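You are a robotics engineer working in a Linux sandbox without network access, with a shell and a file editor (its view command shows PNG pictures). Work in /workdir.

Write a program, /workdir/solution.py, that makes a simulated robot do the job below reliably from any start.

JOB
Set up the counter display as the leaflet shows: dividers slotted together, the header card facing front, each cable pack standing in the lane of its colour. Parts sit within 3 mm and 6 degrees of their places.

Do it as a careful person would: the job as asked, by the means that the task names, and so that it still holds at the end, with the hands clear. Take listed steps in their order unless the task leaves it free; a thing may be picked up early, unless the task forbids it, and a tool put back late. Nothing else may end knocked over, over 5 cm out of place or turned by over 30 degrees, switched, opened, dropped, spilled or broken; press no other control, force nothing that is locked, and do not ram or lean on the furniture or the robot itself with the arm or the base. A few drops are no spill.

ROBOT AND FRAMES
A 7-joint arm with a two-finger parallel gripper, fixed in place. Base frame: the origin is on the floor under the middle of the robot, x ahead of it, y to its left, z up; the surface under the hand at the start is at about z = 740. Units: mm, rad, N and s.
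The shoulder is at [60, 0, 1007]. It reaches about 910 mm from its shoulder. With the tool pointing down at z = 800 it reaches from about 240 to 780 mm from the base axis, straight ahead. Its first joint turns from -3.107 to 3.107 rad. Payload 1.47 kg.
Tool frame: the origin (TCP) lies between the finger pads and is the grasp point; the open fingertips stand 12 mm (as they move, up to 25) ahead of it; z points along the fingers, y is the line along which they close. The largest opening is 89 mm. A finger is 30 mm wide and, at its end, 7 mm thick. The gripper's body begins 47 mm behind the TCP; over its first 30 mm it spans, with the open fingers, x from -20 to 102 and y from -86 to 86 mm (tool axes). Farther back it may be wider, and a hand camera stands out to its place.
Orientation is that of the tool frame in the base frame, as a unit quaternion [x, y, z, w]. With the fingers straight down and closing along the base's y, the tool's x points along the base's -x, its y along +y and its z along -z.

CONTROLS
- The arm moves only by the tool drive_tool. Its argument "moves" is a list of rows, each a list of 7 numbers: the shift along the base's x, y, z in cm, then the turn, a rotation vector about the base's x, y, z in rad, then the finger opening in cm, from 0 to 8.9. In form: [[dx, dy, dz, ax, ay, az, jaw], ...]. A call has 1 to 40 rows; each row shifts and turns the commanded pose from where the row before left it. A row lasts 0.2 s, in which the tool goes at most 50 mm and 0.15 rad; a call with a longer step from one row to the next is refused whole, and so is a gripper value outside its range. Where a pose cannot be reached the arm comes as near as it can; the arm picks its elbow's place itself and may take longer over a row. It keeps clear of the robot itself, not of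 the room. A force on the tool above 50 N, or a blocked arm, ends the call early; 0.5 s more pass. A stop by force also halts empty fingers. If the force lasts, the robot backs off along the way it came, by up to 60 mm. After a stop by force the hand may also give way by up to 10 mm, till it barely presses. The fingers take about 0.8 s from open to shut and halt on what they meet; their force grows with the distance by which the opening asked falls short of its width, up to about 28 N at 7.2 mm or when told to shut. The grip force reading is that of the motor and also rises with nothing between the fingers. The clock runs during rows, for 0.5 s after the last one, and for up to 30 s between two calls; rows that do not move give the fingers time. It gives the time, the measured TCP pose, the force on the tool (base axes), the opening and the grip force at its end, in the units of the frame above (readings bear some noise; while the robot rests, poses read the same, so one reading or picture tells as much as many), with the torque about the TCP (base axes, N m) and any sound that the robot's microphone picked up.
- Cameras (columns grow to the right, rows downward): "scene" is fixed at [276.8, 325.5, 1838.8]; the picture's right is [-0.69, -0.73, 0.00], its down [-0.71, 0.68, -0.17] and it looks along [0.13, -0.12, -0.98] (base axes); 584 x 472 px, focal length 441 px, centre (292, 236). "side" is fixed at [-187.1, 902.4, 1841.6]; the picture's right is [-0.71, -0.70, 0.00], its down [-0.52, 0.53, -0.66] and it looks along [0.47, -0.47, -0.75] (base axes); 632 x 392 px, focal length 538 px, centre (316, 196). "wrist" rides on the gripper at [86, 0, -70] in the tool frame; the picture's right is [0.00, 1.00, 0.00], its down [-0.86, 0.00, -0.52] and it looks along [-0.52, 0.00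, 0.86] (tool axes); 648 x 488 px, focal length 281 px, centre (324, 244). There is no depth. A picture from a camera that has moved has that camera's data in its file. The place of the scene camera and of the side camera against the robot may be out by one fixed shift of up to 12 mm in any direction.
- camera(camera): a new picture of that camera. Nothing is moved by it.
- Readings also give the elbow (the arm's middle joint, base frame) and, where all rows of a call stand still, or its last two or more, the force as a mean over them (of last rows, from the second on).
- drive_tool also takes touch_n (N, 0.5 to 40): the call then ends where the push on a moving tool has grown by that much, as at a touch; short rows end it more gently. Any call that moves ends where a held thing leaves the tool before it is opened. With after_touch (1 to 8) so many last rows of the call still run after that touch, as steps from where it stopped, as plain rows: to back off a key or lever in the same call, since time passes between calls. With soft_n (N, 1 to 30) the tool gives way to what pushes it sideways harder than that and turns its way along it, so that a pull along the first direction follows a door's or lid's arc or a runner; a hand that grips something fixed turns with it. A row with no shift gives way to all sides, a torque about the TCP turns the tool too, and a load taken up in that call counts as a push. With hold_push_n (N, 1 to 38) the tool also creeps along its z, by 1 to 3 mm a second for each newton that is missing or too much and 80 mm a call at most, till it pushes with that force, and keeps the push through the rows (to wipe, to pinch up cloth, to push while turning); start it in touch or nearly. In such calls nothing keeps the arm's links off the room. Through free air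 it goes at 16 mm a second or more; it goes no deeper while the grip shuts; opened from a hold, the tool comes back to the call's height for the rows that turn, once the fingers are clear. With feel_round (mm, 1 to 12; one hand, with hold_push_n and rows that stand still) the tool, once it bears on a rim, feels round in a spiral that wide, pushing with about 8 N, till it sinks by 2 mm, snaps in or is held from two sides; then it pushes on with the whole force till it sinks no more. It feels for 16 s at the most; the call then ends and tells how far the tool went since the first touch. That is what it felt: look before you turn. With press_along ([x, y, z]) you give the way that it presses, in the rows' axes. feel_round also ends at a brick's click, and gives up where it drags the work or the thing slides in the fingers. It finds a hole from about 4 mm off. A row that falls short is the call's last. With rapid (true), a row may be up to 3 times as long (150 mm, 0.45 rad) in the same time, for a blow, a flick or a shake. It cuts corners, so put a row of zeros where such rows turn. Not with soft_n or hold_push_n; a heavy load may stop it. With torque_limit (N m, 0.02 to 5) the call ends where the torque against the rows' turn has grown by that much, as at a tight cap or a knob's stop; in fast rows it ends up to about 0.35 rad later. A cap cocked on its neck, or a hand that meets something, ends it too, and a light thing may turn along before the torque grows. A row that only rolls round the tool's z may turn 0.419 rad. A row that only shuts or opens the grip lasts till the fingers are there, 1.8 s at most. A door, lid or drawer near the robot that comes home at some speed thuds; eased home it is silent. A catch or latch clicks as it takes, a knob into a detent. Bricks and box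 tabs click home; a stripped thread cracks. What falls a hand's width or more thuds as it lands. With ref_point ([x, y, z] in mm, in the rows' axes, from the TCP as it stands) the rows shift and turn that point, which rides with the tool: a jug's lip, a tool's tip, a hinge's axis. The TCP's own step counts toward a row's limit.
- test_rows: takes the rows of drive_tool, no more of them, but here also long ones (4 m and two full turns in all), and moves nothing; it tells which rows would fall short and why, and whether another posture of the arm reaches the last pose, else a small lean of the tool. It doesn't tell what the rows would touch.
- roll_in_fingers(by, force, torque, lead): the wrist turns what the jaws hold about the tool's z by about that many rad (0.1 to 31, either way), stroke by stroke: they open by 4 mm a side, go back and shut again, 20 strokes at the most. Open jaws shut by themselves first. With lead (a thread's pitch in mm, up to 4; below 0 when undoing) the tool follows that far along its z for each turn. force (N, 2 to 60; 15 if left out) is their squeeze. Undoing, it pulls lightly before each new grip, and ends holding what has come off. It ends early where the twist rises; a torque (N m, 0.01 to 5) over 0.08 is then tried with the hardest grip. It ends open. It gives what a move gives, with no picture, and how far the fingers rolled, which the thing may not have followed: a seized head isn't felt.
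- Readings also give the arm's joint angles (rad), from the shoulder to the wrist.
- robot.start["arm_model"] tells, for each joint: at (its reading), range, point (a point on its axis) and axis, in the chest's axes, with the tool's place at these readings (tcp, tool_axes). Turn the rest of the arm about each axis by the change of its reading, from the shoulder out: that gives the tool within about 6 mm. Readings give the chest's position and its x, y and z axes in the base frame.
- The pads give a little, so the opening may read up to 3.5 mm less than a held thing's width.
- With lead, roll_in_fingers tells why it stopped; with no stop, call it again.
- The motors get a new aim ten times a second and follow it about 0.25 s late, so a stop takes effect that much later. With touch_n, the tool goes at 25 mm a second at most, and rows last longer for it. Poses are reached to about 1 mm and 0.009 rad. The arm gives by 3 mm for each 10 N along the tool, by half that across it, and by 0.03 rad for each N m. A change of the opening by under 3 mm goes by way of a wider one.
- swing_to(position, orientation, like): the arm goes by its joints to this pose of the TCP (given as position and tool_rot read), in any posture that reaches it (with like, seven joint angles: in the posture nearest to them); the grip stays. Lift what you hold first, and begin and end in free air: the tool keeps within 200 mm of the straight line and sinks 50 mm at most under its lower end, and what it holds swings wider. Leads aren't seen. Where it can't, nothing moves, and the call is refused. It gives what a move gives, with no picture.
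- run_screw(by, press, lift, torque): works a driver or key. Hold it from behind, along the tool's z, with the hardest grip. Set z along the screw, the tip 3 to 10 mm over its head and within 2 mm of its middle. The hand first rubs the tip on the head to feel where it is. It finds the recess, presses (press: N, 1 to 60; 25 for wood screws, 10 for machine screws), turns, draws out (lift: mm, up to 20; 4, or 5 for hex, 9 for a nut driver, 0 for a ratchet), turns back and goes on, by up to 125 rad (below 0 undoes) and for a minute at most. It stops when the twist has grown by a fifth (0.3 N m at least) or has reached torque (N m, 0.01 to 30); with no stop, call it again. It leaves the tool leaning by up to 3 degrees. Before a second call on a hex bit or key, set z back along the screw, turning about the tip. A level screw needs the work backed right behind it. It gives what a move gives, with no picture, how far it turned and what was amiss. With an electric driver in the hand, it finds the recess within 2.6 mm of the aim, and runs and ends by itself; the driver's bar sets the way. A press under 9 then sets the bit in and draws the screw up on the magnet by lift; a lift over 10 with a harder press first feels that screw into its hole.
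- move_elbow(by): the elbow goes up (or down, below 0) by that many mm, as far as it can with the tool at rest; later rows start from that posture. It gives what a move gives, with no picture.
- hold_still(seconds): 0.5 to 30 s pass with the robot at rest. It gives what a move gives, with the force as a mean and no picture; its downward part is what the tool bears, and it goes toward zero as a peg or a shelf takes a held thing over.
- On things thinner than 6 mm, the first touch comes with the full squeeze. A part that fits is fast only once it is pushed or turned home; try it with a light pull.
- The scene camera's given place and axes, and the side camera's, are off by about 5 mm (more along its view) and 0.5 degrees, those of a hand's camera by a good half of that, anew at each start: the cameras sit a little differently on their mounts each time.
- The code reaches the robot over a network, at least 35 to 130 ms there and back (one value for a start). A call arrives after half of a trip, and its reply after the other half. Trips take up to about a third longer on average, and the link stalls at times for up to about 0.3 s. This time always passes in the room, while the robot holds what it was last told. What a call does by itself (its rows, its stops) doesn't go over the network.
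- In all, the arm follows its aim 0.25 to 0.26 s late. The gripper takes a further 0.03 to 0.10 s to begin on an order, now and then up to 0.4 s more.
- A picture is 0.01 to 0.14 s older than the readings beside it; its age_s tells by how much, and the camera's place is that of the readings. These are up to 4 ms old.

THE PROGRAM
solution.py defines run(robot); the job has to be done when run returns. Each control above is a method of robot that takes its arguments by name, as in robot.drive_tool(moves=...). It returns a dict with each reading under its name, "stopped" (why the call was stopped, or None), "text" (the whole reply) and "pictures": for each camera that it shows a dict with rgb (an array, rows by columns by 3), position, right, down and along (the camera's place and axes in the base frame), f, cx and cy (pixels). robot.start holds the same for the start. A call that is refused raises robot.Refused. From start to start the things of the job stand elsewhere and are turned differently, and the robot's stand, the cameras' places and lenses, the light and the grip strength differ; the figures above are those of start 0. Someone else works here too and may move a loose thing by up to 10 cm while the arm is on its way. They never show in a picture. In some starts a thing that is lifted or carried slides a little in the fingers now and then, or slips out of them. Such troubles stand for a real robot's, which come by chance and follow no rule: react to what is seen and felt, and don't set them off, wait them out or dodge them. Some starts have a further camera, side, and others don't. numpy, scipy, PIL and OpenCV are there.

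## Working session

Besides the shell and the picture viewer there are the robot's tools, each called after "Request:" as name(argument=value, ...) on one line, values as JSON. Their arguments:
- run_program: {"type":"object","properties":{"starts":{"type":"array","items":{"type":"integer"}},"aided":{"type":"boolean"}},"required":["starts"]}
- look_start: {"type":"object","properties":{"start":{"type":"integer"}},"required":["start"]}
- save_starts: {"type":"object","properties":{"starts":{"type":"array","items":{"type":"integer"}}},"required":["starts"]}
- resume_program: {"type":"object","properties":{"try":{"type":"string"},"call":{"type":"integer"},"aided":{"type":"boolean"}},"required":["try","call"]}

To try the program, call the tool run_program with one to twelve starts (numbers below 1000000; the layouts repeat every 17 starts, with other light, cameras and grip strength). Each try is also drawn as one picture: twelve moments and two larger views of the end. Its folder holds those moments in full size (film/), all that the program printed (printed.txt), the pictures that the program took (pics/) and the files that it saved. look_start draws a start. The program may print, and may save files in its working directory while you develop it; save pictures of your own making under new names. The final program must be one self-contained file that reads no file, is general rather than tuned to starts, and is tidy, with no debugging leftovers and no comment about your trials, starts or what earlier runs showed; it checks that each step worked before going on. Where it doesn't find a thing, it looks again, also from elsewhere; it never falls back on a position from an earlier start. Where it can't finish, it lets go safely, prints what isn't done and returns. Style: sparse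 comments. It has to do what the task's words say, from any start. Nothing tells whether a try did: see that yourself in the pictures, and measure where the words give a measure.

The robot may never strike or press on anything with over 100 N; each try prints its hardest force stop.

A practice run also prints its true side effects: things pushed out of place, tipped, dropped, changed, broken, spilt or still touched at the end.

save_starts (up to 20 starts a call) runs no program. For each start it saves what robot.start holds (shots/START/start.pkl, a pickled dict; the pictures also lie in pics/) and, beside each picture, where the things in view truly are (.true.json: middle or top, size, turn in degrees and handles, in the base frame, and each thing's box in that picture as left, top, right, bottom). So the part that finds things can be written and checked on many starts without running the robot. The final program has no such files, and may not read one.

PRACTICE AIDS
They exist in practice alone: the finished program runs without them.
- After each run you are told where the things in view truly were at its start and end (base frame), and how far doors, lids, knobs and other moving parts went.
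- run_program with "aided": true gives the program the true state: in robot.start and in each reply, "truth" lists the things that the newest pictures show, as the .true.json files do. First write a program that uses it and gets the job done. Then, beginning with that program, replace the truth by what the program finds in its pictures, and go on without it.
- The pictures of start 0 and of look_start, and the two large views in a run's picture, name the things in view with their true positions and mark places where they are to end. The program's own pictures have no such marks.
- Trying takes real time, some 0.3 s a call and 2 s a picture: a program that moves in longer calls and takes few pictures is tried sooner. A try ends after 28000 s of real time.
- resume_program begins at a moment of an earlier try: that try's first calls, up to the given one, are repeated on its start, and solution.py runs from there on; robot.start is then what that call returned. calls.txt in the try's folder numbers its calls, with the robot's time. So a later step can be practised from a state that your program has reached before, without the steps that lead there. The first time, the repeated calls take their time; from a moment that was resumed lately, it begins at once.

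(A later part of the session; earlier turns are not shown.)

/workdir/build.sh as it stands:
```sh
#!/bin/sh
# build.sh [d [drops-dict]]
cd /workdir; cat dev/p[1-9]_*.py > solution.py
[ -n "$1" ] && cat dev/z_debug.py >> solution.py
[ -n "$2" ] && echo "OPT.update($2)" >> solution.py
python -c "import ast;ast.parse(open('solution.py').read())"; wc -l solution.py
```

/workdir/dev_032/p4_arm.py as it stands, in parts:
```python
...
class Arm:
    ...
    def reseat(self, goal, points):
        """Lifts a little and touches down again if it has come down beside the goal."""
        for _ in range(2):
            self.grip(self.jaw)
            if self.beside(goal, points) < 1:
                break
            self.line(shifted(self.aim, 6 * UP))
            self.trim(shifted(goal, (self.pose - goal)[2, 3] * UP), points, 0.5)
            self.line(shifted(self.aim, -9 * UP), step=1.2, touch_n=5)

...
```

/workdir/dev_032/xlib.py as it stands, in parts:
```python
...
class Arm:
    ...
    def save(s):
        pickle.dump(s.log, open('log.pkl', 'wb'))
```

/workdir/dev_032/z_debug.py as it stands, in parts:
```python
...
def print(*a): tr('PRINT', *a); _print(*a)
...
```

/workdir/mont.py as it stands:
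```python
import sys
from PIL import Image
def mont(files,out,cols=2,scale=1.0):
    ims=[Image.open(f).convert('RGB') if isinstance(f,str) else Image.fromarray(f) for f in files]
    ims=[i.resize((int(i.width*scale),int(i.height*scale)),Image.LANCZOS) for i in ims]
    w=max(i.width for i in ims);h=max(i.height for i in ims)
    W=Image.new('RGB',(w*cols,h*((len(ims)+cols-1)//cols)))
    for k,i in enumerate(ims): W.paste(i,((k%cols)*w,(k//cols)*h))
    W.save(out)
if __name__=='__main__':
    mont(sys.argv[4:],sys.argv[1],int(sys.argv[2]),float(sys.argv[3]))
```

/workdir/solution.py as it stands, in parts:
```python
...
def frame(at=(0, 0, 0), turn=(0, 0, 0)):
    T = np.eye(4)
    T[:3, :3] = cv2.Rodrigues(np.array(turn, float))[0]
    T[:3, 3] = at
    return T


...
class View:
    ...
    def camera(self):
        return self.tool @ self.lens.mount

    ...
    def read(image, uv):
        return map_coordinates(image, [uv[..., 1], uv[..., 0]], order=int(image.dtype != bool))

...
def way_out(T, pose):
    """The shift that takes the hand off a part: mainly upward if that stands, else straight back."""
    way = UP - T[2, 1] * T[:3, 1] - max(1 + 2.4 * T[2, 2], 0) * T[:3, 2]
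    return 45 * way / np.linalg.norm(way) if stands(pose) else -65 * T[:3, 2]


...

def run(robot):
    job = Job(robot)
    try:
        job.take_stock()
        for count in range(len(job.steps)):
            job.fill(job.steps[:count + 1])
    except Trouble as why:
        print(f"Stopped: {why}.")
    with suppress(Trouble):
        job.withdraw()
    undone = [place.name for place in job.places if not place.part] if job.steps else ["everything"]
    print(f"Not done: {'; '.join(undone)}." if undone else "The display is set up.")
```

View /tmp/m276.png

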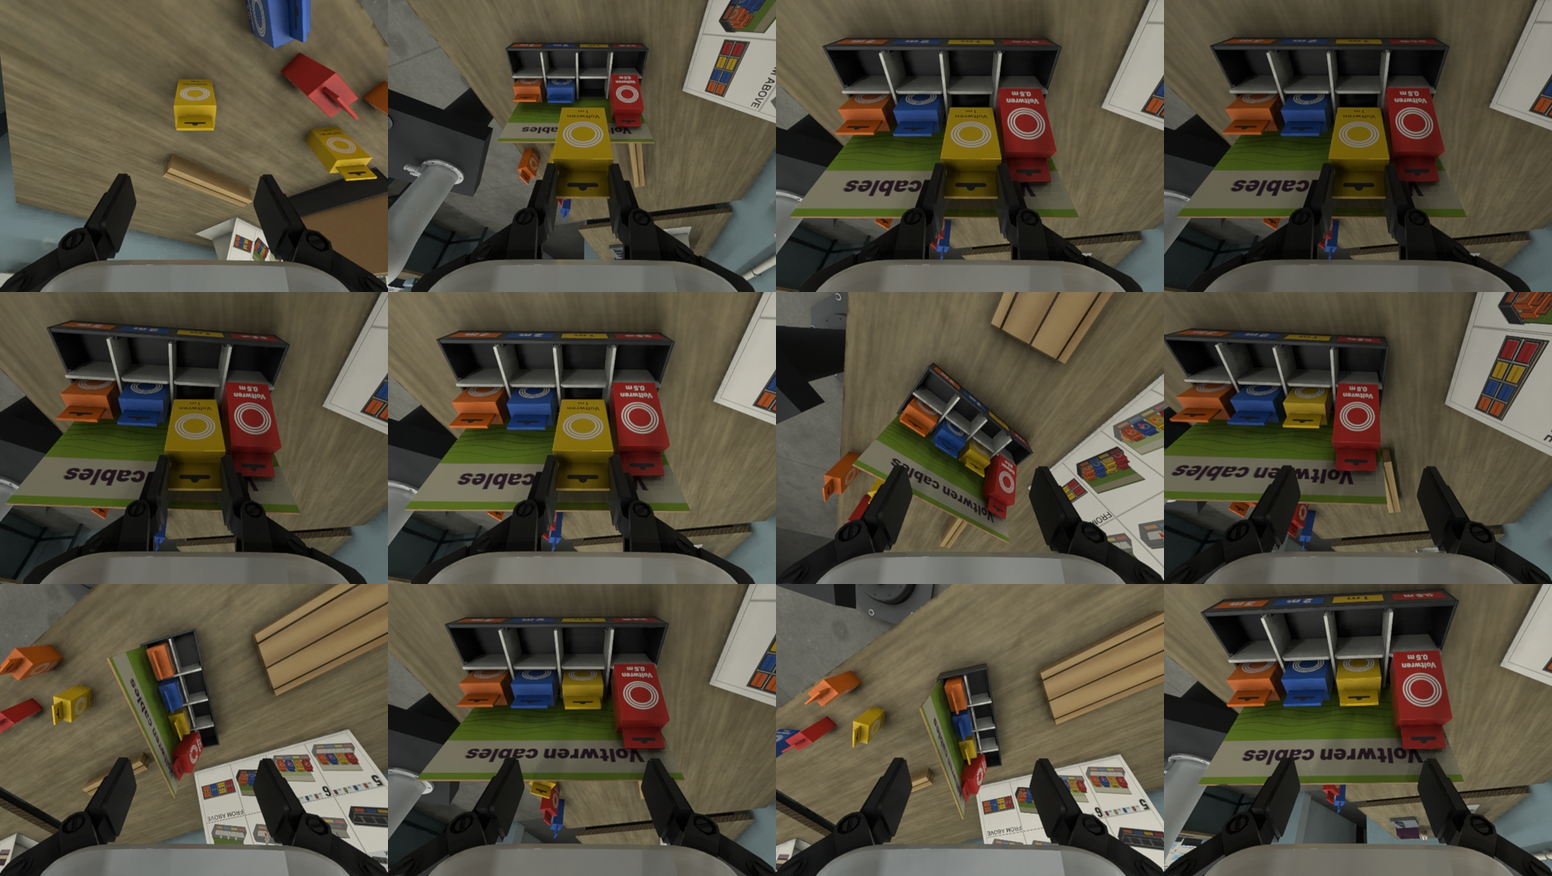

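```bash
cd /workdir && d=runs/033_start276/pics; python mont.py /tmp/m276b.png 3 0.75 $d/300_wrist.png $d/311_wrist.png $d/314_wrist.png $d/330_wrist.png $d/342_wrist.png $d/344_wrist.png $d/357_wrist.png $d/368_wrist.png $d/370_wrist.png; sed -n 275,346p runs/033_start276/calls.txt | tr '\n' ';'; grep -n "def top_grips" -A32 dev/p5_plan.py; grep -n "class Grip" -A32 dev/p5_plan.py
```

```text
275 416.9 s camera;276 420.6 s drive_tool;277 420.7 s camera;278 421.9 s drive_tool;279 425.2 s drive_tool;280 428.6 s drive_tool;281 435.2 s drive_tool;282 436.0 s drive_tool;283 436.8 s drive_tool;284 437.5 s drive_tool;285 439.7 s drive_tool;286 440.5 s drive_tool;287 441.4 s drive_tool;288 443.2 s drive_tool;289 445.8 s drive_tool;290 453.0 s swing_to;291 455.6 s drive_tool;292 455.6 s camera;293 456.9 s drive_tool;294 458.2 s drive_tool;295 460.6 s drive_tool;296 461.8 s drive_tool;297 463.2 s drive_tool;298 466.5 s drive_tool;299 468.2 s swing_to;300 469.9 s swing_to;301 471.6 s swing_to;302 473.3 s swing_to;303 473.4 s camera;304 476.8 s drive_tool;305 476.8 s camera;306 478.0 s drive_tool;307 481.4 s drive_tool;308 484.8 s drive_tool;309 485.6 s drive_tool;310 492.2 s drive_tool;311 493.0 s drive_tool;312 494.0 s drive_tool;313 495.7 s drive_tool;314 497.9 s drive_tool;315 502.4 s swing_to;316 505.1 s drive_tool;317 505.2 s camera;318 506.4 s drive_tool;319 507.8 s drive_tool;320 510.1 s drive_tool;321 511.3 s drive_tool;322 512.7 s drive_tool;323 516.0 s drive_tool;324 517.2 s swing_to;325 519.0 s swing_to;326 520.0 s swing_to;327 520.1 s camera;328 524.1 s drive_tool;329 524.2 s camera;330 525.4 s drive_tool;331 528.8 s drive_tool;332 532.4 s drive_tool;333 538.9 s drive_tool;334 539.7 s drive_tool;335 540.5 s drive_tool;336 541.2 s drive_tool;337 543.4 s drive_tool;338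 544.2 s drive_tool;339 545.2 s drive_tool;340 547.0 s drive_tool;341 549.1 s drive_tool;342 554.6 s swing_to;343 557.2 s drive_tool;344 557.3 s camera;345 558.5 s drive_tool;346 559.9 s drive_tool;112:def top_grips(kind):
113-    """Grips from above, with which a part goes into the stand: a pack by its tab, a plate by its faces."""
114-    if kind is PACK:
115-        back = frame((0, 0, -tip_ahead(40)))
116-        return both_ways([
117-            Grip(hand((0, 0, max(level, 82 + 15 * abs(np.sin(tilt)))), -np.pi / 2, tilt) @ back,
118-                 40, (jaw, 46), 12 * abs(tilt - rad(-11)) + cost)
119-            for tilt in rad([-11, 0, -20, 12, 24]) for level, jaw, cost in ((0, 52, 0), (0, 46, 2), (95, 46, 8))])
120-    best = rad(20 if kind is LONG else 10)
121-    return both_ways([Grip(plate_grip(kind, tilt), 3, (16, 10), 10 * abs(tilt - best))
122-                      for tilt in rad(np.arange(10, 66, 5))])
123-
124-
125-def any_grips(kind):
126-    """Grips from all sides, to move a part that has fallen or stands badly."""
127-    if kind is PACK:
128-        return [Grip(hand((0, 0, height), heading, tilt) @ frame((0, 0, depth - tip_ahead(width))),
129-                     width, (width + room, width + 10), (10 - depth) / 3 + (14 - room) / 3 + abs(height - 50) / 8)
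130-                for heading, width in zip(rad([0, 90, 180, 270]), (30, 48, 30, 48))
131-                for tilt in rad(range(-165, 181, 15))
132-                for height, depth, room in grid((50, 70, 28, 8), (10, 2, -5), (14, 7))]
133-    length, _, height = kind.size
134-    grips = [Grip(edge @ shifted(plate_grip(kind, tilt), (off, 0, 0)), 3, (16, 10), abs(off) / 15 + 2 * abs(tilt))
135-             for edge, end in plate_edges(kind)
136-             for tilt, off in grid(rad(range(-60, 61, 15)), np.linspace(-end, end, 5))]
137-    if kind is not CARD:
138-        grips += [Grip(frame((off, 0, height / 2), (np.pi / 2, 0, 0)) @ upright(0, 0, 1.5 - tip_ahead(height), roll),
139-                       height, (height + 7, height + 8), 3 + abs(off) / 15, True)
140-                  for roll in (0, np.pi) for off in np.linspace(-1, 1, 9) * (length / 2 - 12)]
141-    if kind is SHORT:
142-        grips += [Grip(hand((0, 0, level), np.pi / 2, tilt) @ frame((0, 0, depth - tip_ahead(length))),
143-                       length, (OPEN, OPEN), 5 - depth / 10)
144-                  for level, tilt, depth in grid((16, 38), rad(range(-165, 181, 15)), (10, 4))]
39:class Grip:
40-    """A way to hold a part: the tool's pose in its frame, its width there and the openings to come and leave with.
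41-
42-    Till the part is lifted, the tool may be `askew` to that pose, and the fingers then `gape` by some mm.
43-    """
44-    tool: np.ndarray
45-    width: float
46-    jaws: tuple
47-    cost: float
48-    by_edges: bool = False
49-    askew: np.ndarray = None
50-    gape: float = 0.0
51-
52-    def on(self, part):
53-        return part.pose @ (self.tool @ self.askew if self.gape else self.tool)
54-
55-
56-@dataclass(eq=False)
57-class Plan:
58-    place: Place
59-    part: Thing
60-    grip: Grip
61-    turn: float = 0.0
62-    early: float = 0.0
63-
64-    @property
65-    def final(self):
66-        return bool(self.place.name)
67-
68-    @property
69-    def pick(self):
70-        return self.grip.on(self.part)
71-
```

View /tmp/m276b.png

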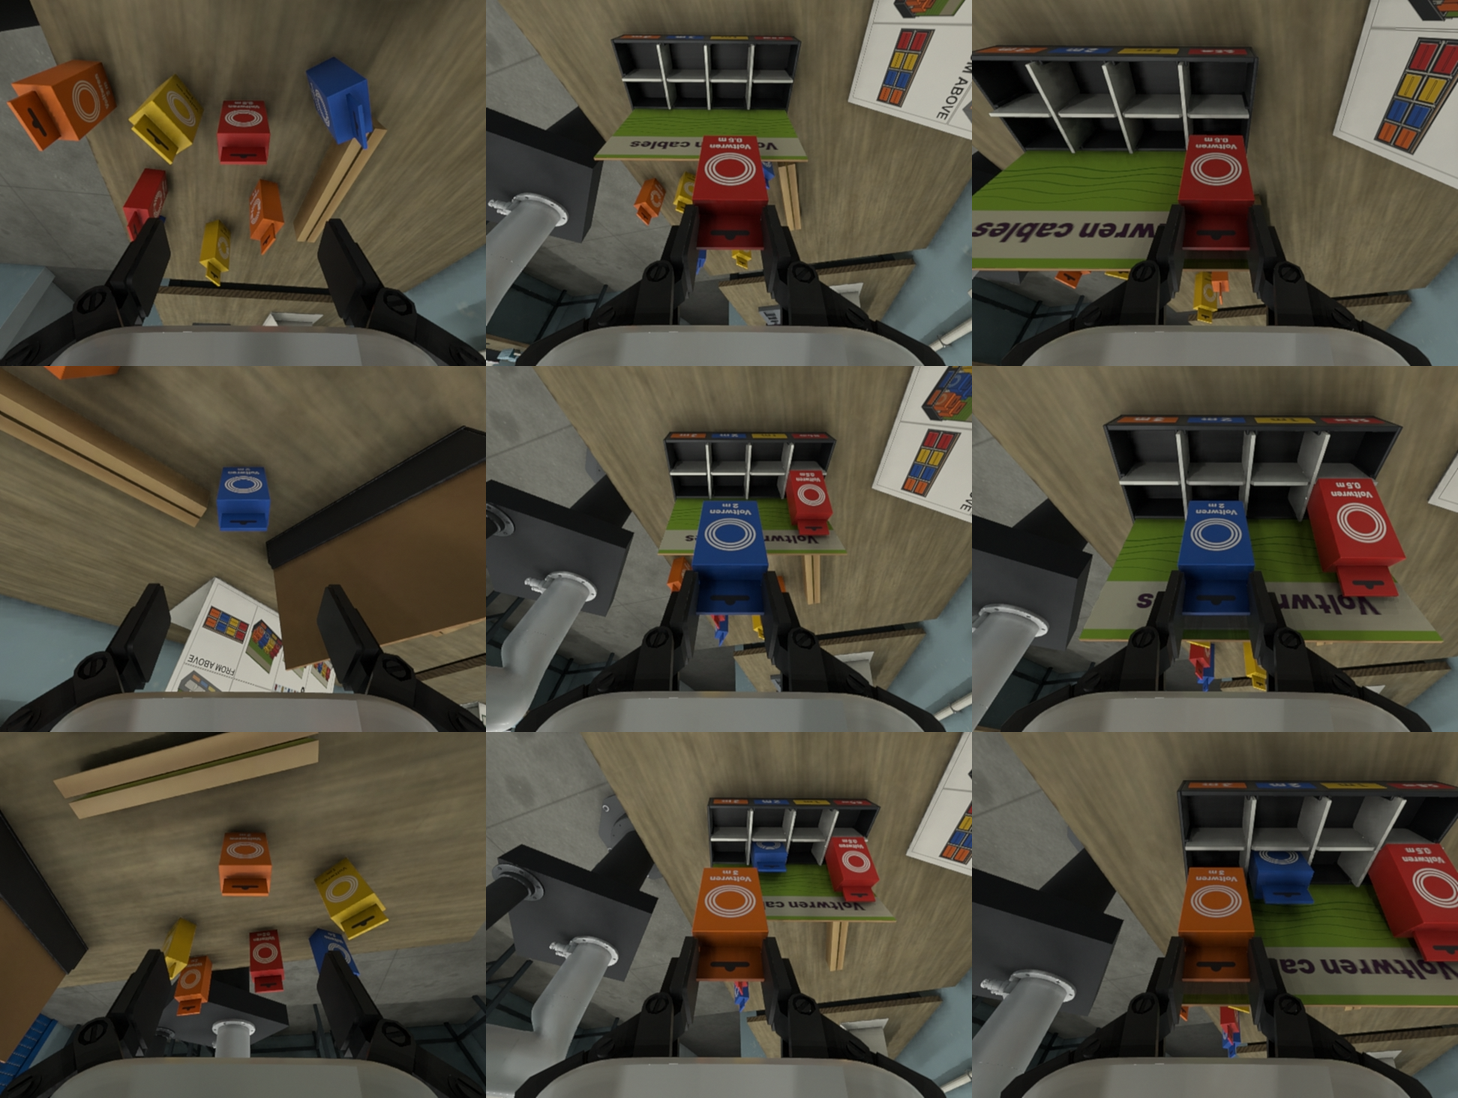

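```bash
cd /workdir; ./build.sh && cmp solution.py dev_032/solution_032.py && python - <<'EOF'
s=open('solution.py').read()
s=s[:s.index('def run(robot):')]+'''
def run(robot):
    def show(tag, r):
        t = [(x['name'], x.get('middle'), x.get('turn')) for x in r.get('truth', []) if 'red' in x.get('name', '') or 'card' in x.get('name', '')] if r.get('truth') else None
        print(tag, r['position'], r['tool_rot'], r['contact_force'], r['grip_width'], r['grip_force'], r['stopped'], t)
    r = robot.camera(camera='wrist'); show('start', r)
    T = frame(r["position"], Rotation.from_quat(r["tool_rot"]).as_rotvec())
    r = robot.drive_tool(moves=[[0, 0, 0, 0, 0, 0, 4.6]]); show('open', r)
    show('cam', robot.camera(camera='wrist'))
    way = way_out(T, np.eye(4)) / 60
    for k in range(3):
        r = robot.drive_tool(moves=[[*map(float, way), 0, 0, 0, 4.6]] * 2)
        show('up', robot.camera(camera='wrist'))
'''
open('solution.py','w').write(s)
EOF
python - <<'EOF'
import json,glob
f=sorted(glob.glob('/workdir/shots/*/pics/*scene*.true.json'))[0]
print(open(f).read()[:600])
EOF
awk '{printf "%s", ($4=="camera")? "\n"$1"@"$2" C ": ($4=="swing_to"? "s":($4=="drive_tool"?"d":substr($4,1,1)))}' runs/032_start259/calls.txt | tr '\n' '|' | cut -c900-6000; echo;  ls runs/032_start259/pics | grep png | tail -n +38| tr '\n' ' '
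```

```text
1804 solution.py
{"time_s": 0.0, "things": [{"name": "display stand", "centre": [491.0, 271.0, 769.0], "size": [248.0, 100.0, 58.0], "yaw": -85.0, "tilt": 0, "foot_top_z": [740.0, 798.0], "box": [194, 183, 293, 286]}, {"name": "long divider", "centre": [510.0, 580.0, 770.0], "size": [239.0, 3.0, 52.0], "yaw": -90.0, "tilt": 0, "foot_top_z": [744.0, 796.0], "box": [98, 281, 183, 353]}, {"name": "short divider", "centre": [460.0, 640.0, 770.0], "size": [83.0, 3.0, 52.0], "yaw": -90.0, "tilt": 0, "foot_top_z": [744.0, 796.0], "box": [119, 337, 152, 364]}, {"name": "short divider", "centre": [460.0, 520.0, 770.0],
sd|362@602.3 C dsd|366@607.8 C dsd|370@613.2 C dsd|374@618.5 C dsd|378@631.9 C dsd|382@638.9 C dsd|386@645.8 C dsd|390@652.9 C dsd|394@665.0 C ddddddssssss|407@684.8 C d|409@688.4 C dddddddddddddsd|425@717.6 C dsd|429@723.7 C dsd|433@734.6 C ddddddssss|444@750.7 C d|446@754.3 C ddddddddddsd|459@782.1 C ddddddsssss|471@799.5 C d|473@803.5 C dddddddddddsd|487@835.5 C ddddddsssss|499@853.0 C d|501@857.3 C ddddddddsddddddddsd|521@940.5 C dsd|525@945.8 C dsd|529@951.5 C dsd|533@956.8 C dsdddddddsd|545@1024.8 C dsd|549@1029.7 C dsd|553@1034.2 C dsd|557@1039.0 C dsddddddsssssddddddddsd|581@1108.4 C dsd|585@1113.4 C dsd|589@1118.1 C dsd|593@1123.0 C dsd|597@1129.6 C ddddddsssss|609@1148.3 C d|611@1152.4 C ddddddddsd|622@1177.1 C dsd|626@1183.4 C d

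247_wrist.png 257_wrist.png 260_wrist.png 289_wrist.png 294_wrist.png 298_wrist.png 310_wrist.png 312_wrist.png 325_wrist.png 337_wrist.png 339_wrist.png 361_wrist.png 371_wrist.png 373_wrist.png 390_wrist.png 405_wrist.png 410_wrist.png 414_wrist.png 418_wrist.png 422_wrist.png 426_wrist.png 431_wrist.png 435_wrist.png 439_wrist.png 453_wrist.png 455_wrist.png 472_wrist.png 476_wrist.png 480_wrist.png 491_wrist.png 494_wrist.png 507_wrist.png 520_wrist.png 522_wrist.png 536_wrist.png 549_wrist.png 551_wrist.png 572_wrist.png 576_wrist.png 580_wrist.png 584_wrist.png 597_wrist.png 601_wrist.png 605_wrist.png 609_wrist.png 634_wrist.png 639_wrist.png 643_wrist.png 647_wrist.png 651_wrist.png 663_wrist.png 665_wrist.png 677_wrist.png 681_wrist.png 
```

```bash
cd /workdir && python - <<'EOF'
s=open('solution.py').read()
s=s.replace("""t = [(x['name'], x.get('middle'), x.get('turn')) for x in r.get('truth', []) if 'red' in x.get('name', '') or 'card' in x.get('name', '')] if r.get('truth') else None""",
"""t = r.get('truth') or []
        t = t.get('things', []) if isinstance(t, dict) else t
        t = [(x['name'][:6], x['centre'], x['yaw'], x['tilt']) for x in t if ('red' in x['name'] or 'card' in x['name']) and x['centre'][1] > 450]""")
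open('solution.py','w').write(s)
EOF
d=runs/032_start259/pics; python mont.py /tmp/m259.png 4 0.6 $d/536_wrist.png $d/551_wrist.png $d/572_wrist.png $d/576_wrist.png $d/580_wrist.png $d/597_wrist.png $d/605_wrist.png $d/639_wrist.png
```

```text
(no output)
```

Request:
resume_program(try="033_start276", call=286, aided=true)

```text
start 276: the program crashed; ended at 441 s after 1 calls; force stops 0; side effects: show red0 is still touched; picture: runs/034_start276/film.png
truly, at the start (base frame, mm): display stand middle [308.0, 522.0, 769.0], turned -151.0 degrees; long divider middle [127.0, 735.0, 770.0], turned -45.0 degrees; short divider middle [50.0, 742.0, 770.0], turned -45.0 degrees; short divider middle [134.0, 658.0, 770.0], turned -45.0 degrees; short divider middle [163.0, 771.0, 770.0], turned -45.0 degrees; header card middle [586.0, 374.0, 831.0], turned -45.0 degrees; red cable pack middle [425.0, 342.0, 791.0], turned 52.0 degrees; red cable pack middle [431.0, 168.0, 791.0], turned -47.0 degrees; yellow cable pack middle [369.0, 294.0, 791.0], turned -4.0 degrees; yellow cable pack middle [581.0, 162.0, 791.0], turned -12.0 degrees; blue cable pack middle [489.0, 80.0, 791.0], turned 103.0 degrees; blue cable pack middle [454.0, 432.0, 791.0], turned 170.0 degrees; orange cable pack middle [550.0, 287.0, 791.0], turned -57.0 degrees; orange cable pack middle [301.0, 231.0, 791.0], turned -41.0 degrees
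truly, at the end (base frame, mm): display stand middle [308.0, 520.0, 769.0], turned -151.0 degrees; long divider middle [306.0, 524.0, 770.0], turned -151.0 degrees; short divider middle [306.0, 524.0, 770.0], turned -61.0 degrees; short divider middle [252.0, 495.0, 770.0], turned -61.0 degrees; short divider middle [358.0, 553.0, 770.0], turned -61.0 degrees; header card middle [328.0, 482.0, 831.0], turned -151.0 degrees; red cable pack middle [396.0, 548.0, 795.0], turned 28.0 degrees; red cable pack middle [431.0, 168.0, 791.0], turned -47.0 degrees; yellow cable pack middle [369.0, 294.0, 791.0], turned -4.0 degrees; yellow cable pack middle [581.0, 162.0, 791.0], turned -12.0 degrees; blue cable pack middle [489.0, 80.0, 791.0], turned 103.0 degrees; blue cable pack middle [454.0, 432.0, 791.0], turned 170.0 degrees; orange cable pack middle [550.0, 287.0, 791.0], turned -57.0 degrees; orange cable pack middle [301.0, 231.0, 791.0], turned -41.0 degrees; leaflet middle [490.0, 823.0, 873.0], turned -54.0 degrees
Traceback (most recent call last):
  File "solution.py", line 1800, in run
    r = robot.camera(camera='wrist'); show('start', r)
                                      ~~~~^^^^^^^^^^^^
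  File "solution.py", line 1799, in show
    print(tag, r['position'], r['tool_rot'], r['contact_force'], r['grip_width'], r['grip_force'], r['stopped'], t)
               ~^^^^^^^^^^^^
KeyError: 'position'
```

View /tmp/m259.png

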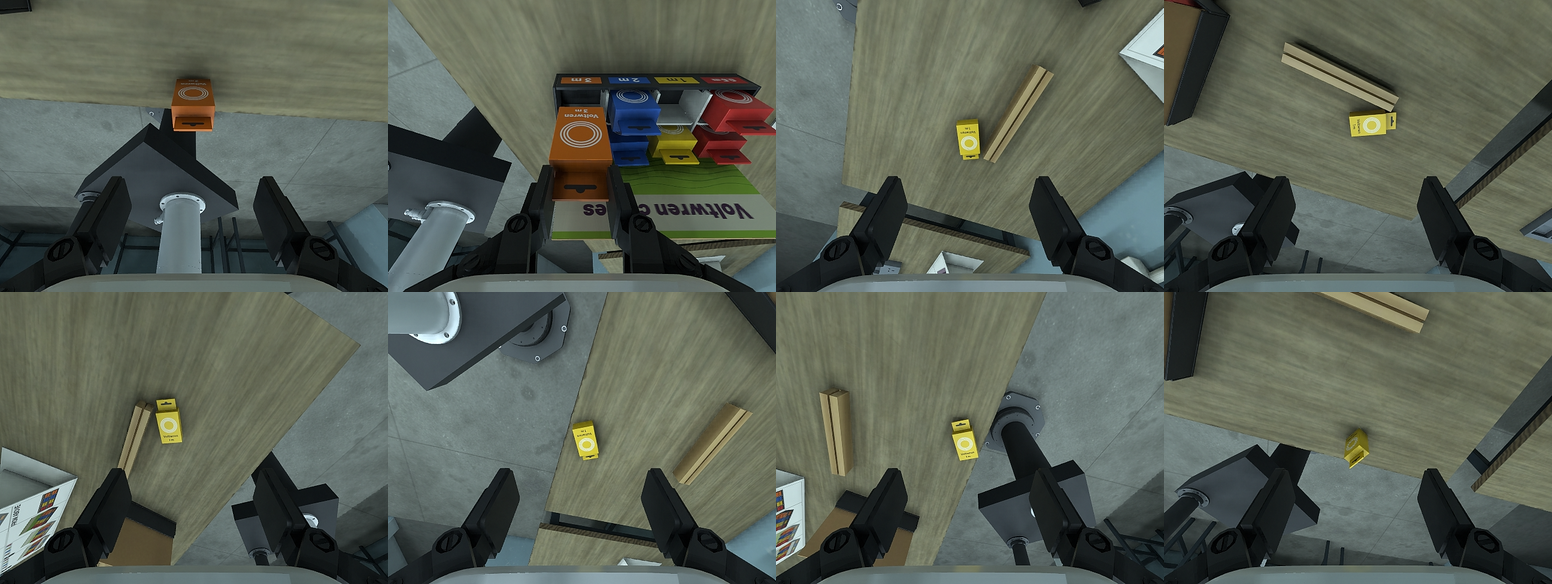

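```bash
cd /workdir && ./build.sh && python - <<'EOF'
s=open('solution.py').read()
s=s[:s.index('def run(robot):')]+'''
def run(robot):
    def show(tag, r):
        t = robot.camera(camera='wrist').get('truth') or []
        t = t.get('things', []) if isinstance(t, dict) else t
        t = [(x['name'][:6], x['centre'], x['yaw'], x['tilt']) for x in t if ('red' in x['name'] or 'card' in x['name']) and x['centre'][1] > 450]
        print(tag, r['position'], r['tool_rot'], r['contact_force'], r['grip_width'], r['grip_force'], r['stopped'], t)
    r = robot.start; show('start', r)
    T = frame(r["position"], Rotation.from_quat(r["tool_rot"]).as_rotvec())
    r = robot.drive_tool(moves=[[0, 0, 0, 0, 0, 0, 4.6]]); show('open', r)
    way = way_out(T, np.eye(4)) / 60
    print(way, T[:3, 2])
    for k in range(3):
        r = robot.drive_tool(moves=[[*map(float, way), 0, 0, 0, 4.6]] * 2)
        show('up', r)
'''
open('solution.py','w').write(s)
EOF
```

```text
1804 solution.py
```

Request:
resume_program(try="033_start276", call=286, aided=true)

```text
start 276: the program ran to its end; ended at 445 s after 9 calls; force stops 0; side effects: show red0 is still touched; picture: runs/035_start276/film.png
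truly, at the start (base frame, mm): display stand middle [308.0, 522.0, 769.0], turned -151.0 degrees; long divider middle [127.0, 735.0, 770.0], turned -45.0 degrees; short divider middle [50.0, 742.0, 770.0], turned -45.0 degrees; short divider middle [134.0, 658.0, 770.0], turned -45.0 degrees; short divider middle [163.0, 771.0, 770.0], turned -45.0 degrees; header card middle [586.0, 374.0, 831.0], turned -45.0 degrees; red cable pack middle [425.0, 342.0, 791.0], turned 52.0 degrees; red cable pack middle [431.0, 168.0, 791.0], turned -47.0 degrees; yellow cable pack middle [369.0, 294.0, 791.0], turned -4.0 degrees; yellow cable pack middle [581.0, 162.0, 791.0], turned -12.0 degrees; blue cable pack middle [489.0, 80.0, 791.0], turned 103.0 degrees; blue cable pack middle [454.0, 432.0, 791.0], turned 170.0 degrees; orange cable pack middle [550.0, 287.0, 791.0], turned -57.0 degrees; orange cable pack middle [301.0, 231.0, 791.0], turned -41.0 degrees
truly, at the end (base frame, mm): display stand middle [308.0, 520.0, 769.0], turned -151.0 degrees; long divider middle [305.0, 524.0, 770.0], turned -151.0 degrees; short divider middle [306.0, 524.0, 770.0], turned -61.0 degrees; short divider middle [252.0, 495.0, 770.0], turned -61.0 degrees; short divider middle [358.0, 553.0, 770.0], turned -61.0 degrees; header card middle [328.0, 482.0, 831.0], turned -151.0 degrees; red cable pack middle [395.0, 550.0, 840.0], turned 29.0 degrees; red cable pack middle [431.0, 168.0, 791.0], turned -47.0 degrees; yellow cable pack middle [369.0, 294.0, 791.0], turned -4.0 degrees; yellow cable pack middle [581.0, 162.0, 791.0], turned -12.0 degrees; blue cable pack middle [489.0, 80.0, 791.0], turned 103.0 degrees; blue cable pack middle [454.0, 432.0, 791.0], turned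 170.0 degrees; orange cable pack middle [550.0, 287.0, 791.0], turned -57.0 degrees; orange cable pack middle [301.0, 231.0, 791.0], turned -41.0 degrees; leaflet middle [490.0, 823.0, 873.0], turned -54.0 degrees
start [393.3, 552.3, 851.2] [0.507, 0.856, -0.048, 0.083] [-0.8, 0.4, 3.2] 39.2 28.2 None [('header', [328.0, 482.0, 831.0], -151.0, 0), ('red ca', [396.0, 548.0, 795.0], 28.0, 0)]
open [393.2, 551.9, 848.4] [0.507, 0.856, -0.049, 0.082] [0.3, 0.0, 0.4] 46.7 1.3 None [('header', [328.0, 482.0, 831.0], -151.0, 0), ('red ca', [395.0, 549.0, 796.0], 29.0, 3)]
[-1.30740405e-03 -7.16831012e-04  7.49998518e-01] [ 0.09351958 -0.16650817 -0.98159519]
up [393.3, 551.5, 863.4] [0.507, 0.856, -0.049, 0.082] [-0.5, 0.0, 0.3] 46.7 1.2 None [('header', [328.0, 482.0, 831.0], -151.0, 0), ('red ca', [394.0, 550.0, 810.0], 29.0, 5)]
up [393.5, 551.6, 879.1] [0.507, 0.856, -0.049, 0.082] [-0.4, -0.7, 0.0] 46.7 1.3 None [('header', [328.0, 482.0, 831.0], -151.0, 0), ('red ca', [394.0, 550.0, 826.0], 29.0, 5)]
up [393.6, 551.9, 893.4] [0.507, 0.856, -0.049, 0.082] [0.7, -0.4, -0.8] 46.7 1.8 None [('header', [328.0, 482.0, 831.0], -151.0, 0), ('red ca', [395.0, 550.0, 840.0], 29.0, 5)]
```

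```bash
cd /workdir && ls runs/035_start276/pics | grep png | tail -8; python - <<'EOF'
from PIL import Image
import glob
fs=sorted(glob.glob('runs/035_start276/pics/*wrist.png'))[-5:]
ims=[Image.open(f).convert('RGB').crop((224,170,424,400)).resize((600,690),Image.LANCZOS).point(lambda v:int(255*(v/255)**.6)) for f in (fs[0],fs[1],fs[4])]
W=Image.new('RGB',(1800,690))
for k,i in enumerate(ims): W.paste(i,(600*k,0))
W.save('/tmp/stuck.png')
EOF
```

```text
326_wrist.png
328_wrist.png
330_wrist.png
332_wrist.png
334_wrist.png
```

View /tmp/stuck.png

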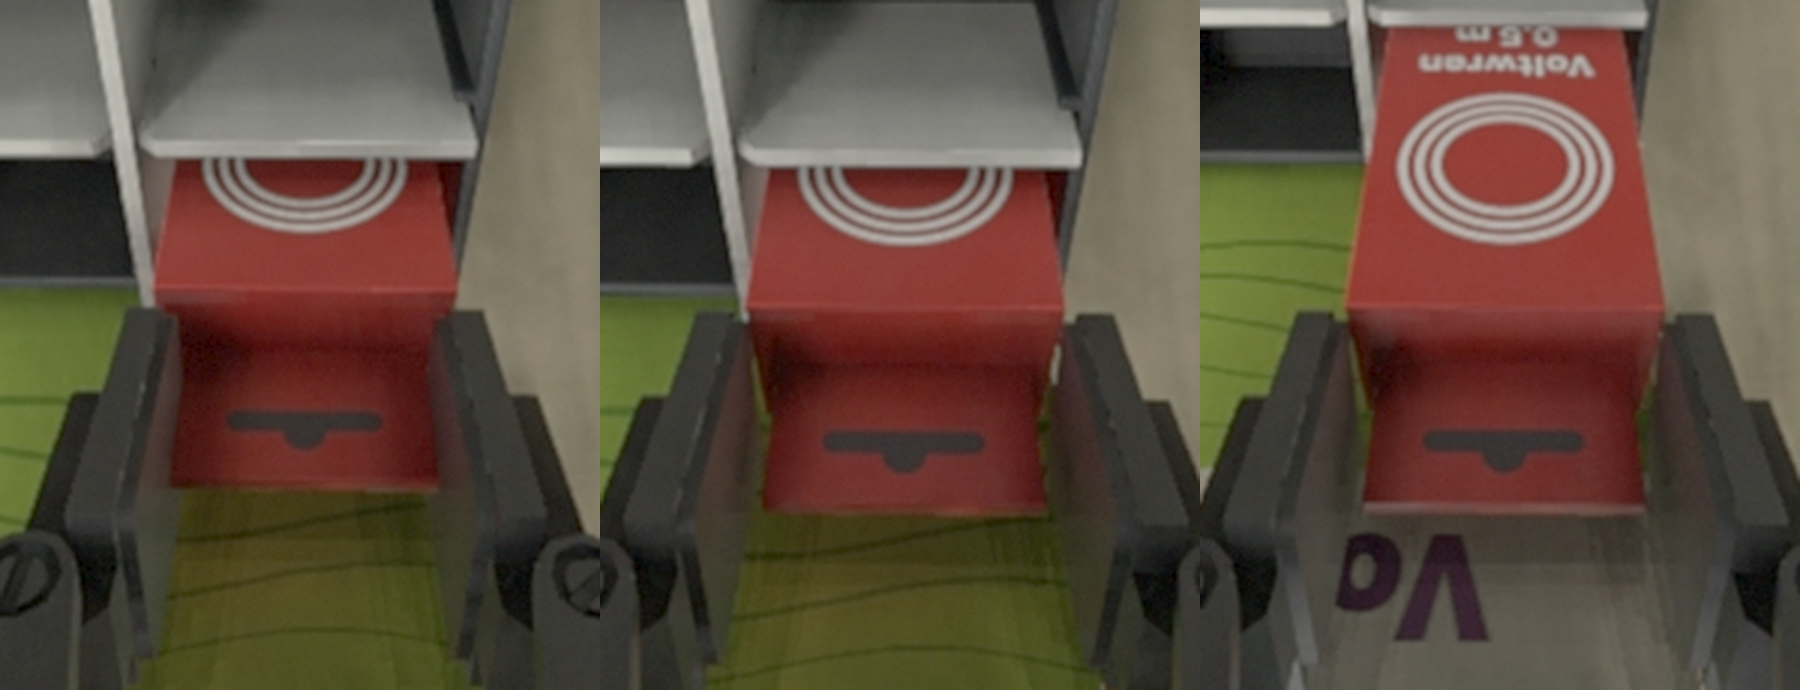

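```bash
cd /workdir; python - <<'EOF'
s=open('solution.py').read()
s=s.replace("""    r = robot.drive_tool(moves=[[0, 0, 0, 0, 0, 0, 4.6]]); show('open', r)""",
"""    r = robot.drive_tool(moves=[[0, 0, -0.65 / 6, 0, 0, 0, 2.8]] * 6, touch_n=5); show('down', r)
    r = robot.drive_tool(moves=[[0, 0, 0, 0, 0, 0, 2.8]]); show('still', r)
    r = robot.drive_tool(moves=[[0, 0, 0, 0, 0, 0, 4.6]]); show('open', r)""")
open('solution.py','w').write(s)
EOF
cat > dev/seq.py <<'EOF'
"""seq.py RUN: calls in short, with each camera call's picture number"""
import sys,glob,os
d='runs/'+sys.argv[1]
pics=sorted(int(os.path.basename(f).split('_')[0]) for f in glob.glob(d+'/pics/*wrist.png'))[1:]
out='';k=0
for l in open(d+'/calls.txt'):
    v=l.split()
    if v[3]=='camera':
        out+='|%s:p%s '%(v[0],pics[k] if k<len(pics) else '?');k+=1
    else: out+=v[3][0]
print(out)
EOF
python dev/seq.py 032_start264 | cut -c400-
```

```text
ddddddsd|189:p219 ddddddsss|199:p229 d|201:p232 dddddddddddddddddddddddddsd|229:p261 dsd|233:p266 dsd|237:p270 ddddddddss|248:p282 d|250:p284 ddddddddddddddddddddddsd|275:p311 dsd|279:p315 dsd|283:p320 ddddddssss|294:p331 d|296:p333 ddddddddsd|307:p345 ddddddssss|318:p357 d|320:p359 dddddddddsd|332:p372 ddddddss|341:p382 d|343:p384 ddddddddsd|354:p396 dsd|358:p400 dsd|362:p404 dsd|366:p408 dsd|370:p413 dsd|374:p417 ddddddss|383:p426 d|385:p428 ddddddddddsd|398:p442 dsd|402:p447 dsd|406:p451 ddddddss|415:p460 d|417:p462 dddddddddddsd|431:p477 dsd|435:p481 dsd|439:p485 dddddds|447:p494 d|449:p496 dddddddddddddddddddsd|471:p519 ddddddsss|481:p529 d|483:p531 ddddddddsd|494:p543 dddddddss|504:p553 d|506:p555 ddddddddddddsd|521:p571 ddddddssss|532:p582 d|534:p584 dddddddddsd|546:p597 dsd|550:p601 d
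```

Request:
resume_program(try="033_start276", call=284, aided=true)

```text
start 276: the program ran to its end; ended at 445 s after 13 calls; force stops 0; side effects: none; picture: runs/036_start276/film.png
truly, at the start (base frame, mm): display stand middle [308.0, 522.0, 769.0], turned -151.0 degrees; long divider middle [127.0, 735.0, 770.0], turned -45.0 degrees; short divider middle [50.0, 742.0, 770.0], turned -45.0 degrees; short divider middle [134.0, 658.0, 770.0], turned -45.0 degrees; short divider middle [163.0, 771.0, 770.0], turned -45.0 degrees; header card middle [586.0, 374.0, 831.0], turned -45.0 degrees; red cable pack middle [425.0, 342.0, 791.0], turned 52.0 degrees; red cable pack middle [431.0, 168.0, 791.0], turned -47.0 degrees; yellow cable pack middle [369.0, 294.0, 791.0], turned -4.0 degrees; yellow cable pack middle [581.0, 162.0, 791.0], turned -12.0 degrees; blue cable pack middle [489.0, 80.0, 791.0], turned 103.0 degrees; blue cable pack middle [454.0, 432.0, 791.0], turned 170.0 degrees; orange cable pack middle [550.0, 287.0, 791.0], turned -57.0 degrees; orange cable pack middle [301.0, 231.0, 791.0], turned -41.0 degrees
truly, at the end (base frame, mm): display stand middle [308.0, 520.0, 769.0], turned -151.0 degrees; long divider middle [306.0, 524.0, 770.0], turned -151.0 degrees; short divider middle [306.0, 524.0, 770.0], turned -61.0 degrees; short divider middle [252.0, 495.0, 770.0], turned -61.0 degrees; short divider middle [358.0, 553.0, 770.0], turned -61.0 degrees; header card middle [328.0, 482.0, 831.0], turned -151.0 degrees; red cable pack middle [395.0, 547.0, 795.0], turned 28.0 degrees; red cable pack middle [431.0, 168.0, 791.0], turned -47.0 degrees; yellow cable pack middle [369.0, 294.0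, 791.0], turned -4.0 degrees; yellow cable pack middle [581.0, 162.0, 791.0], turned -12.0 degrees; blue cable pack middle [489.0, 80.0, 791.0], turned 103.0 degrees; blue cable pack middle [454.0, 432.0, 791.0], turned 170.0 degrees; orange cable pack middle [550.0, 287.0, 791.0], turned -57.0 degrees; orange cable pack middle [301.0, 231.0, 791.0], turned -41.0 degrees; leaflet middle [490.0, 823.0, 873.0], turned -54.0 degrees
start [392.7, 552.4, 857.4] [0.507, 0.856, -0.048, 0.083] [0.0, 0.5, 0.0] 39.1 27.8 None [('header', [328.0, 482.0, 831.0], -151.0, 0), ('red ca', [395.0, 548.0, 801.0], 28.0, 0)]
down [392.9, 551.7, 851.1] [0.507, 0.856, -0.048, 0.084] [1.1, 0.0, 0.5] 39.1 28.6 None [('header', [328.0, 482.0, 831.0], -151.0, 0), ('red ca', [395.0, 548.0, 795.0], 28.0, 0)]
still [392.9, 551.6, 851.1] [0.507, 0.856, -0.048, 0.084] [-0.4, 0.2, 1.1] 39.1 27.7 None [('header', [328.0, 482.0, 831.0], -151.0, 0), ('red ca', [395.0, 548.0, 795.0], 28.0, 0)]
open [393.0, 551.6, 851.1] [0.508, 0.856, -0.049, 0.079] [-0.5, -0.1, 0.4] 46.1 0.0 None [('header', [328.0, 482.0, 831.0], -151.0, 0), ('red ca', [395.0, 547.0, 795.0], 28.0, 0)]
[-1.30740405e-03 -7.16831012e-04  7.49998518e-01] [ 0.09351958 -0.16650817 -0.98159519]
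up [393.1, 551.7, 865.6] [0.508, 0.856, -0.049, 0.079] [0.5, -0.4, -0.8] 46.1 0.1 None [('header', [328.0, 482.0, 831.0], -151.0, 0), ('red ca', [395.0, 547.0, 795.0], 28.0, 0)]
up [393.6, 550.9, 881.4] [0.508, 0.856, -0.049, 0.079] [-0.2, 0.4, -0.1] 46.1 0.0 None [('header', [328.0, 482.0, 831.0], -151.0, 0), ('red ca', [395.0, 547.0, 795.0], 28.0, 0)]
up [393.8, 551.0, 896.4] [0.508, 0.856, -0.049, 0.079] [-0.3, 0.9, 0.0] 46.1 0.1 None [('header', [328.0, 482.0, 831.0], -151.0, 0), ('red ca', [395.0, 547.0, 795.0], 28.0, 0)]
```

```bash
cd /workdir && d=runs/032_start264/pics; python mont.py /tmp/m264.png 3 0.75 $d/372_wrist.png $d/396_wrist.png $d/400_wrist.png $d/408_wrist.png $d/417_wrist.png $d/428_wrist.png; grep -n "def doubt" -A8 dev/p2_things.py
```

```text
94:    def doubt(self):
95-        """A poor fit from close by is passed only after a look from all round."""
96-        if not self.doubted:
97-            self.doubted = True
98-            raise Trouble(f"the {self} is not where it was")
99-
100-    @property
101-    def middle(self):
102-        return (self.pose @ self.kind.pivot)[:3, 3]
```

View /tmp/m264.png

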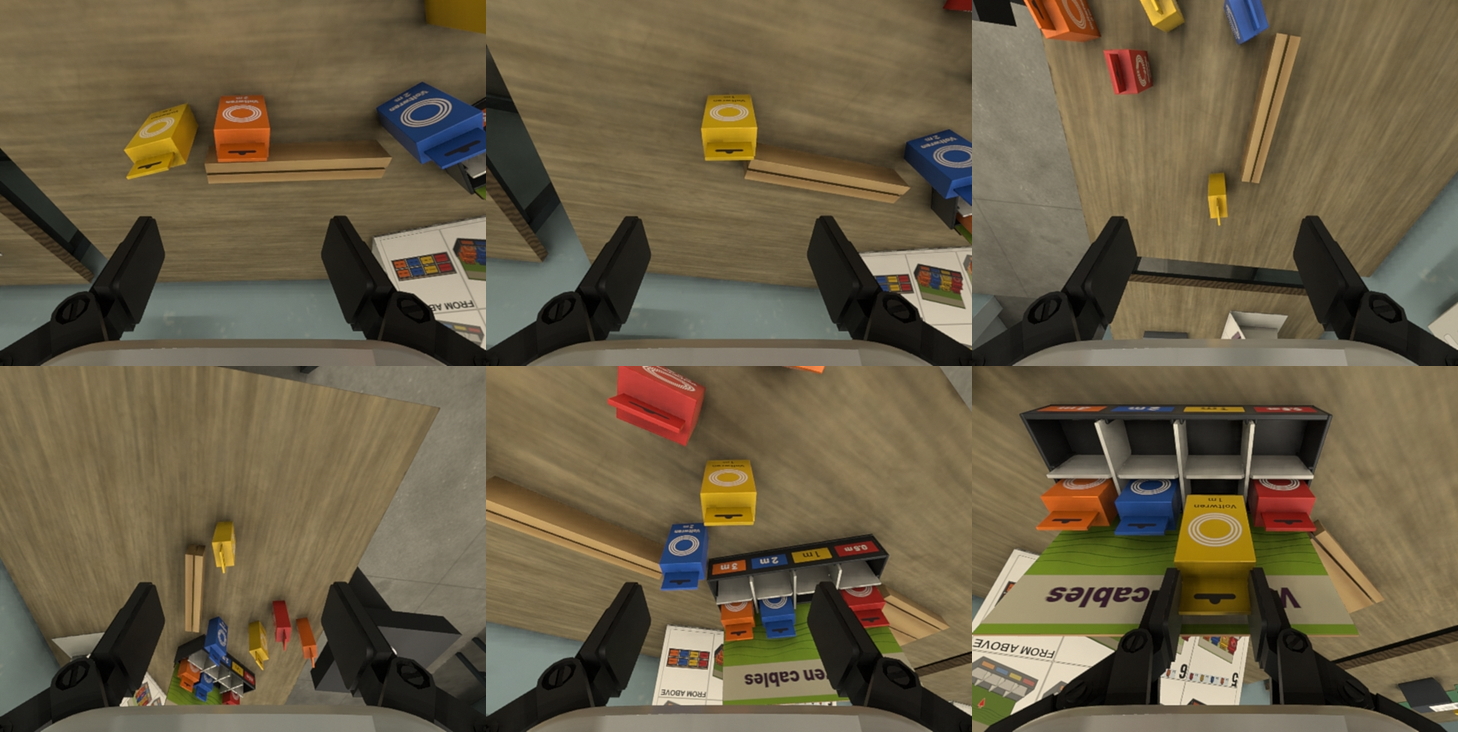

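```bash
cd /workdir && grep -n "\-9 \* UP\|-6.5 \* UP" dev/p4_arm.py; sed -i 's/self.line(shifted(self.aim, -9 \* UP), step=1.2, touch_n=5)/self.line(shifted(self.aim, -6.5 * UP), step=1.2, touch_n=5)/' dev/p4_arm.py && ./build.sh && diff solution.py dev_032/solution_032.py; python -c "import ast;ast.parse(open('solution.py').read())" && tail -14 solution.py; ls runs | tail -4
```

```text
188:            self.line(shifted(self.aim, -9 * UP), step=1.2, touch_n=5)
1804 solution.py
954c954
<             self.line(shifted(self.aim, -6.5 * UP), step=1.2, touch_n=5)
---
>             self.line(shifted(self.aim, -9 * UP), step=1.2, touch_n=5)


def run(robot):
    job = Job(robot)
    try:
        job.take_stock()
        for count in range(len(job.steps)):
            job.fill(job.steps[:count + 1])
    except Trouble as why:
        print(f"Stopped: {why}.")
    with suppress(Trouble):
        job.withdraw()
    undone = [place.name for place in job.places if not place.part] if job.steps else ["everything"]
    print(f"Not done: {'; '.join(undone)}." if undone else "The display is set up.")
033_start281
034_start276
035_start276
036_start276
```

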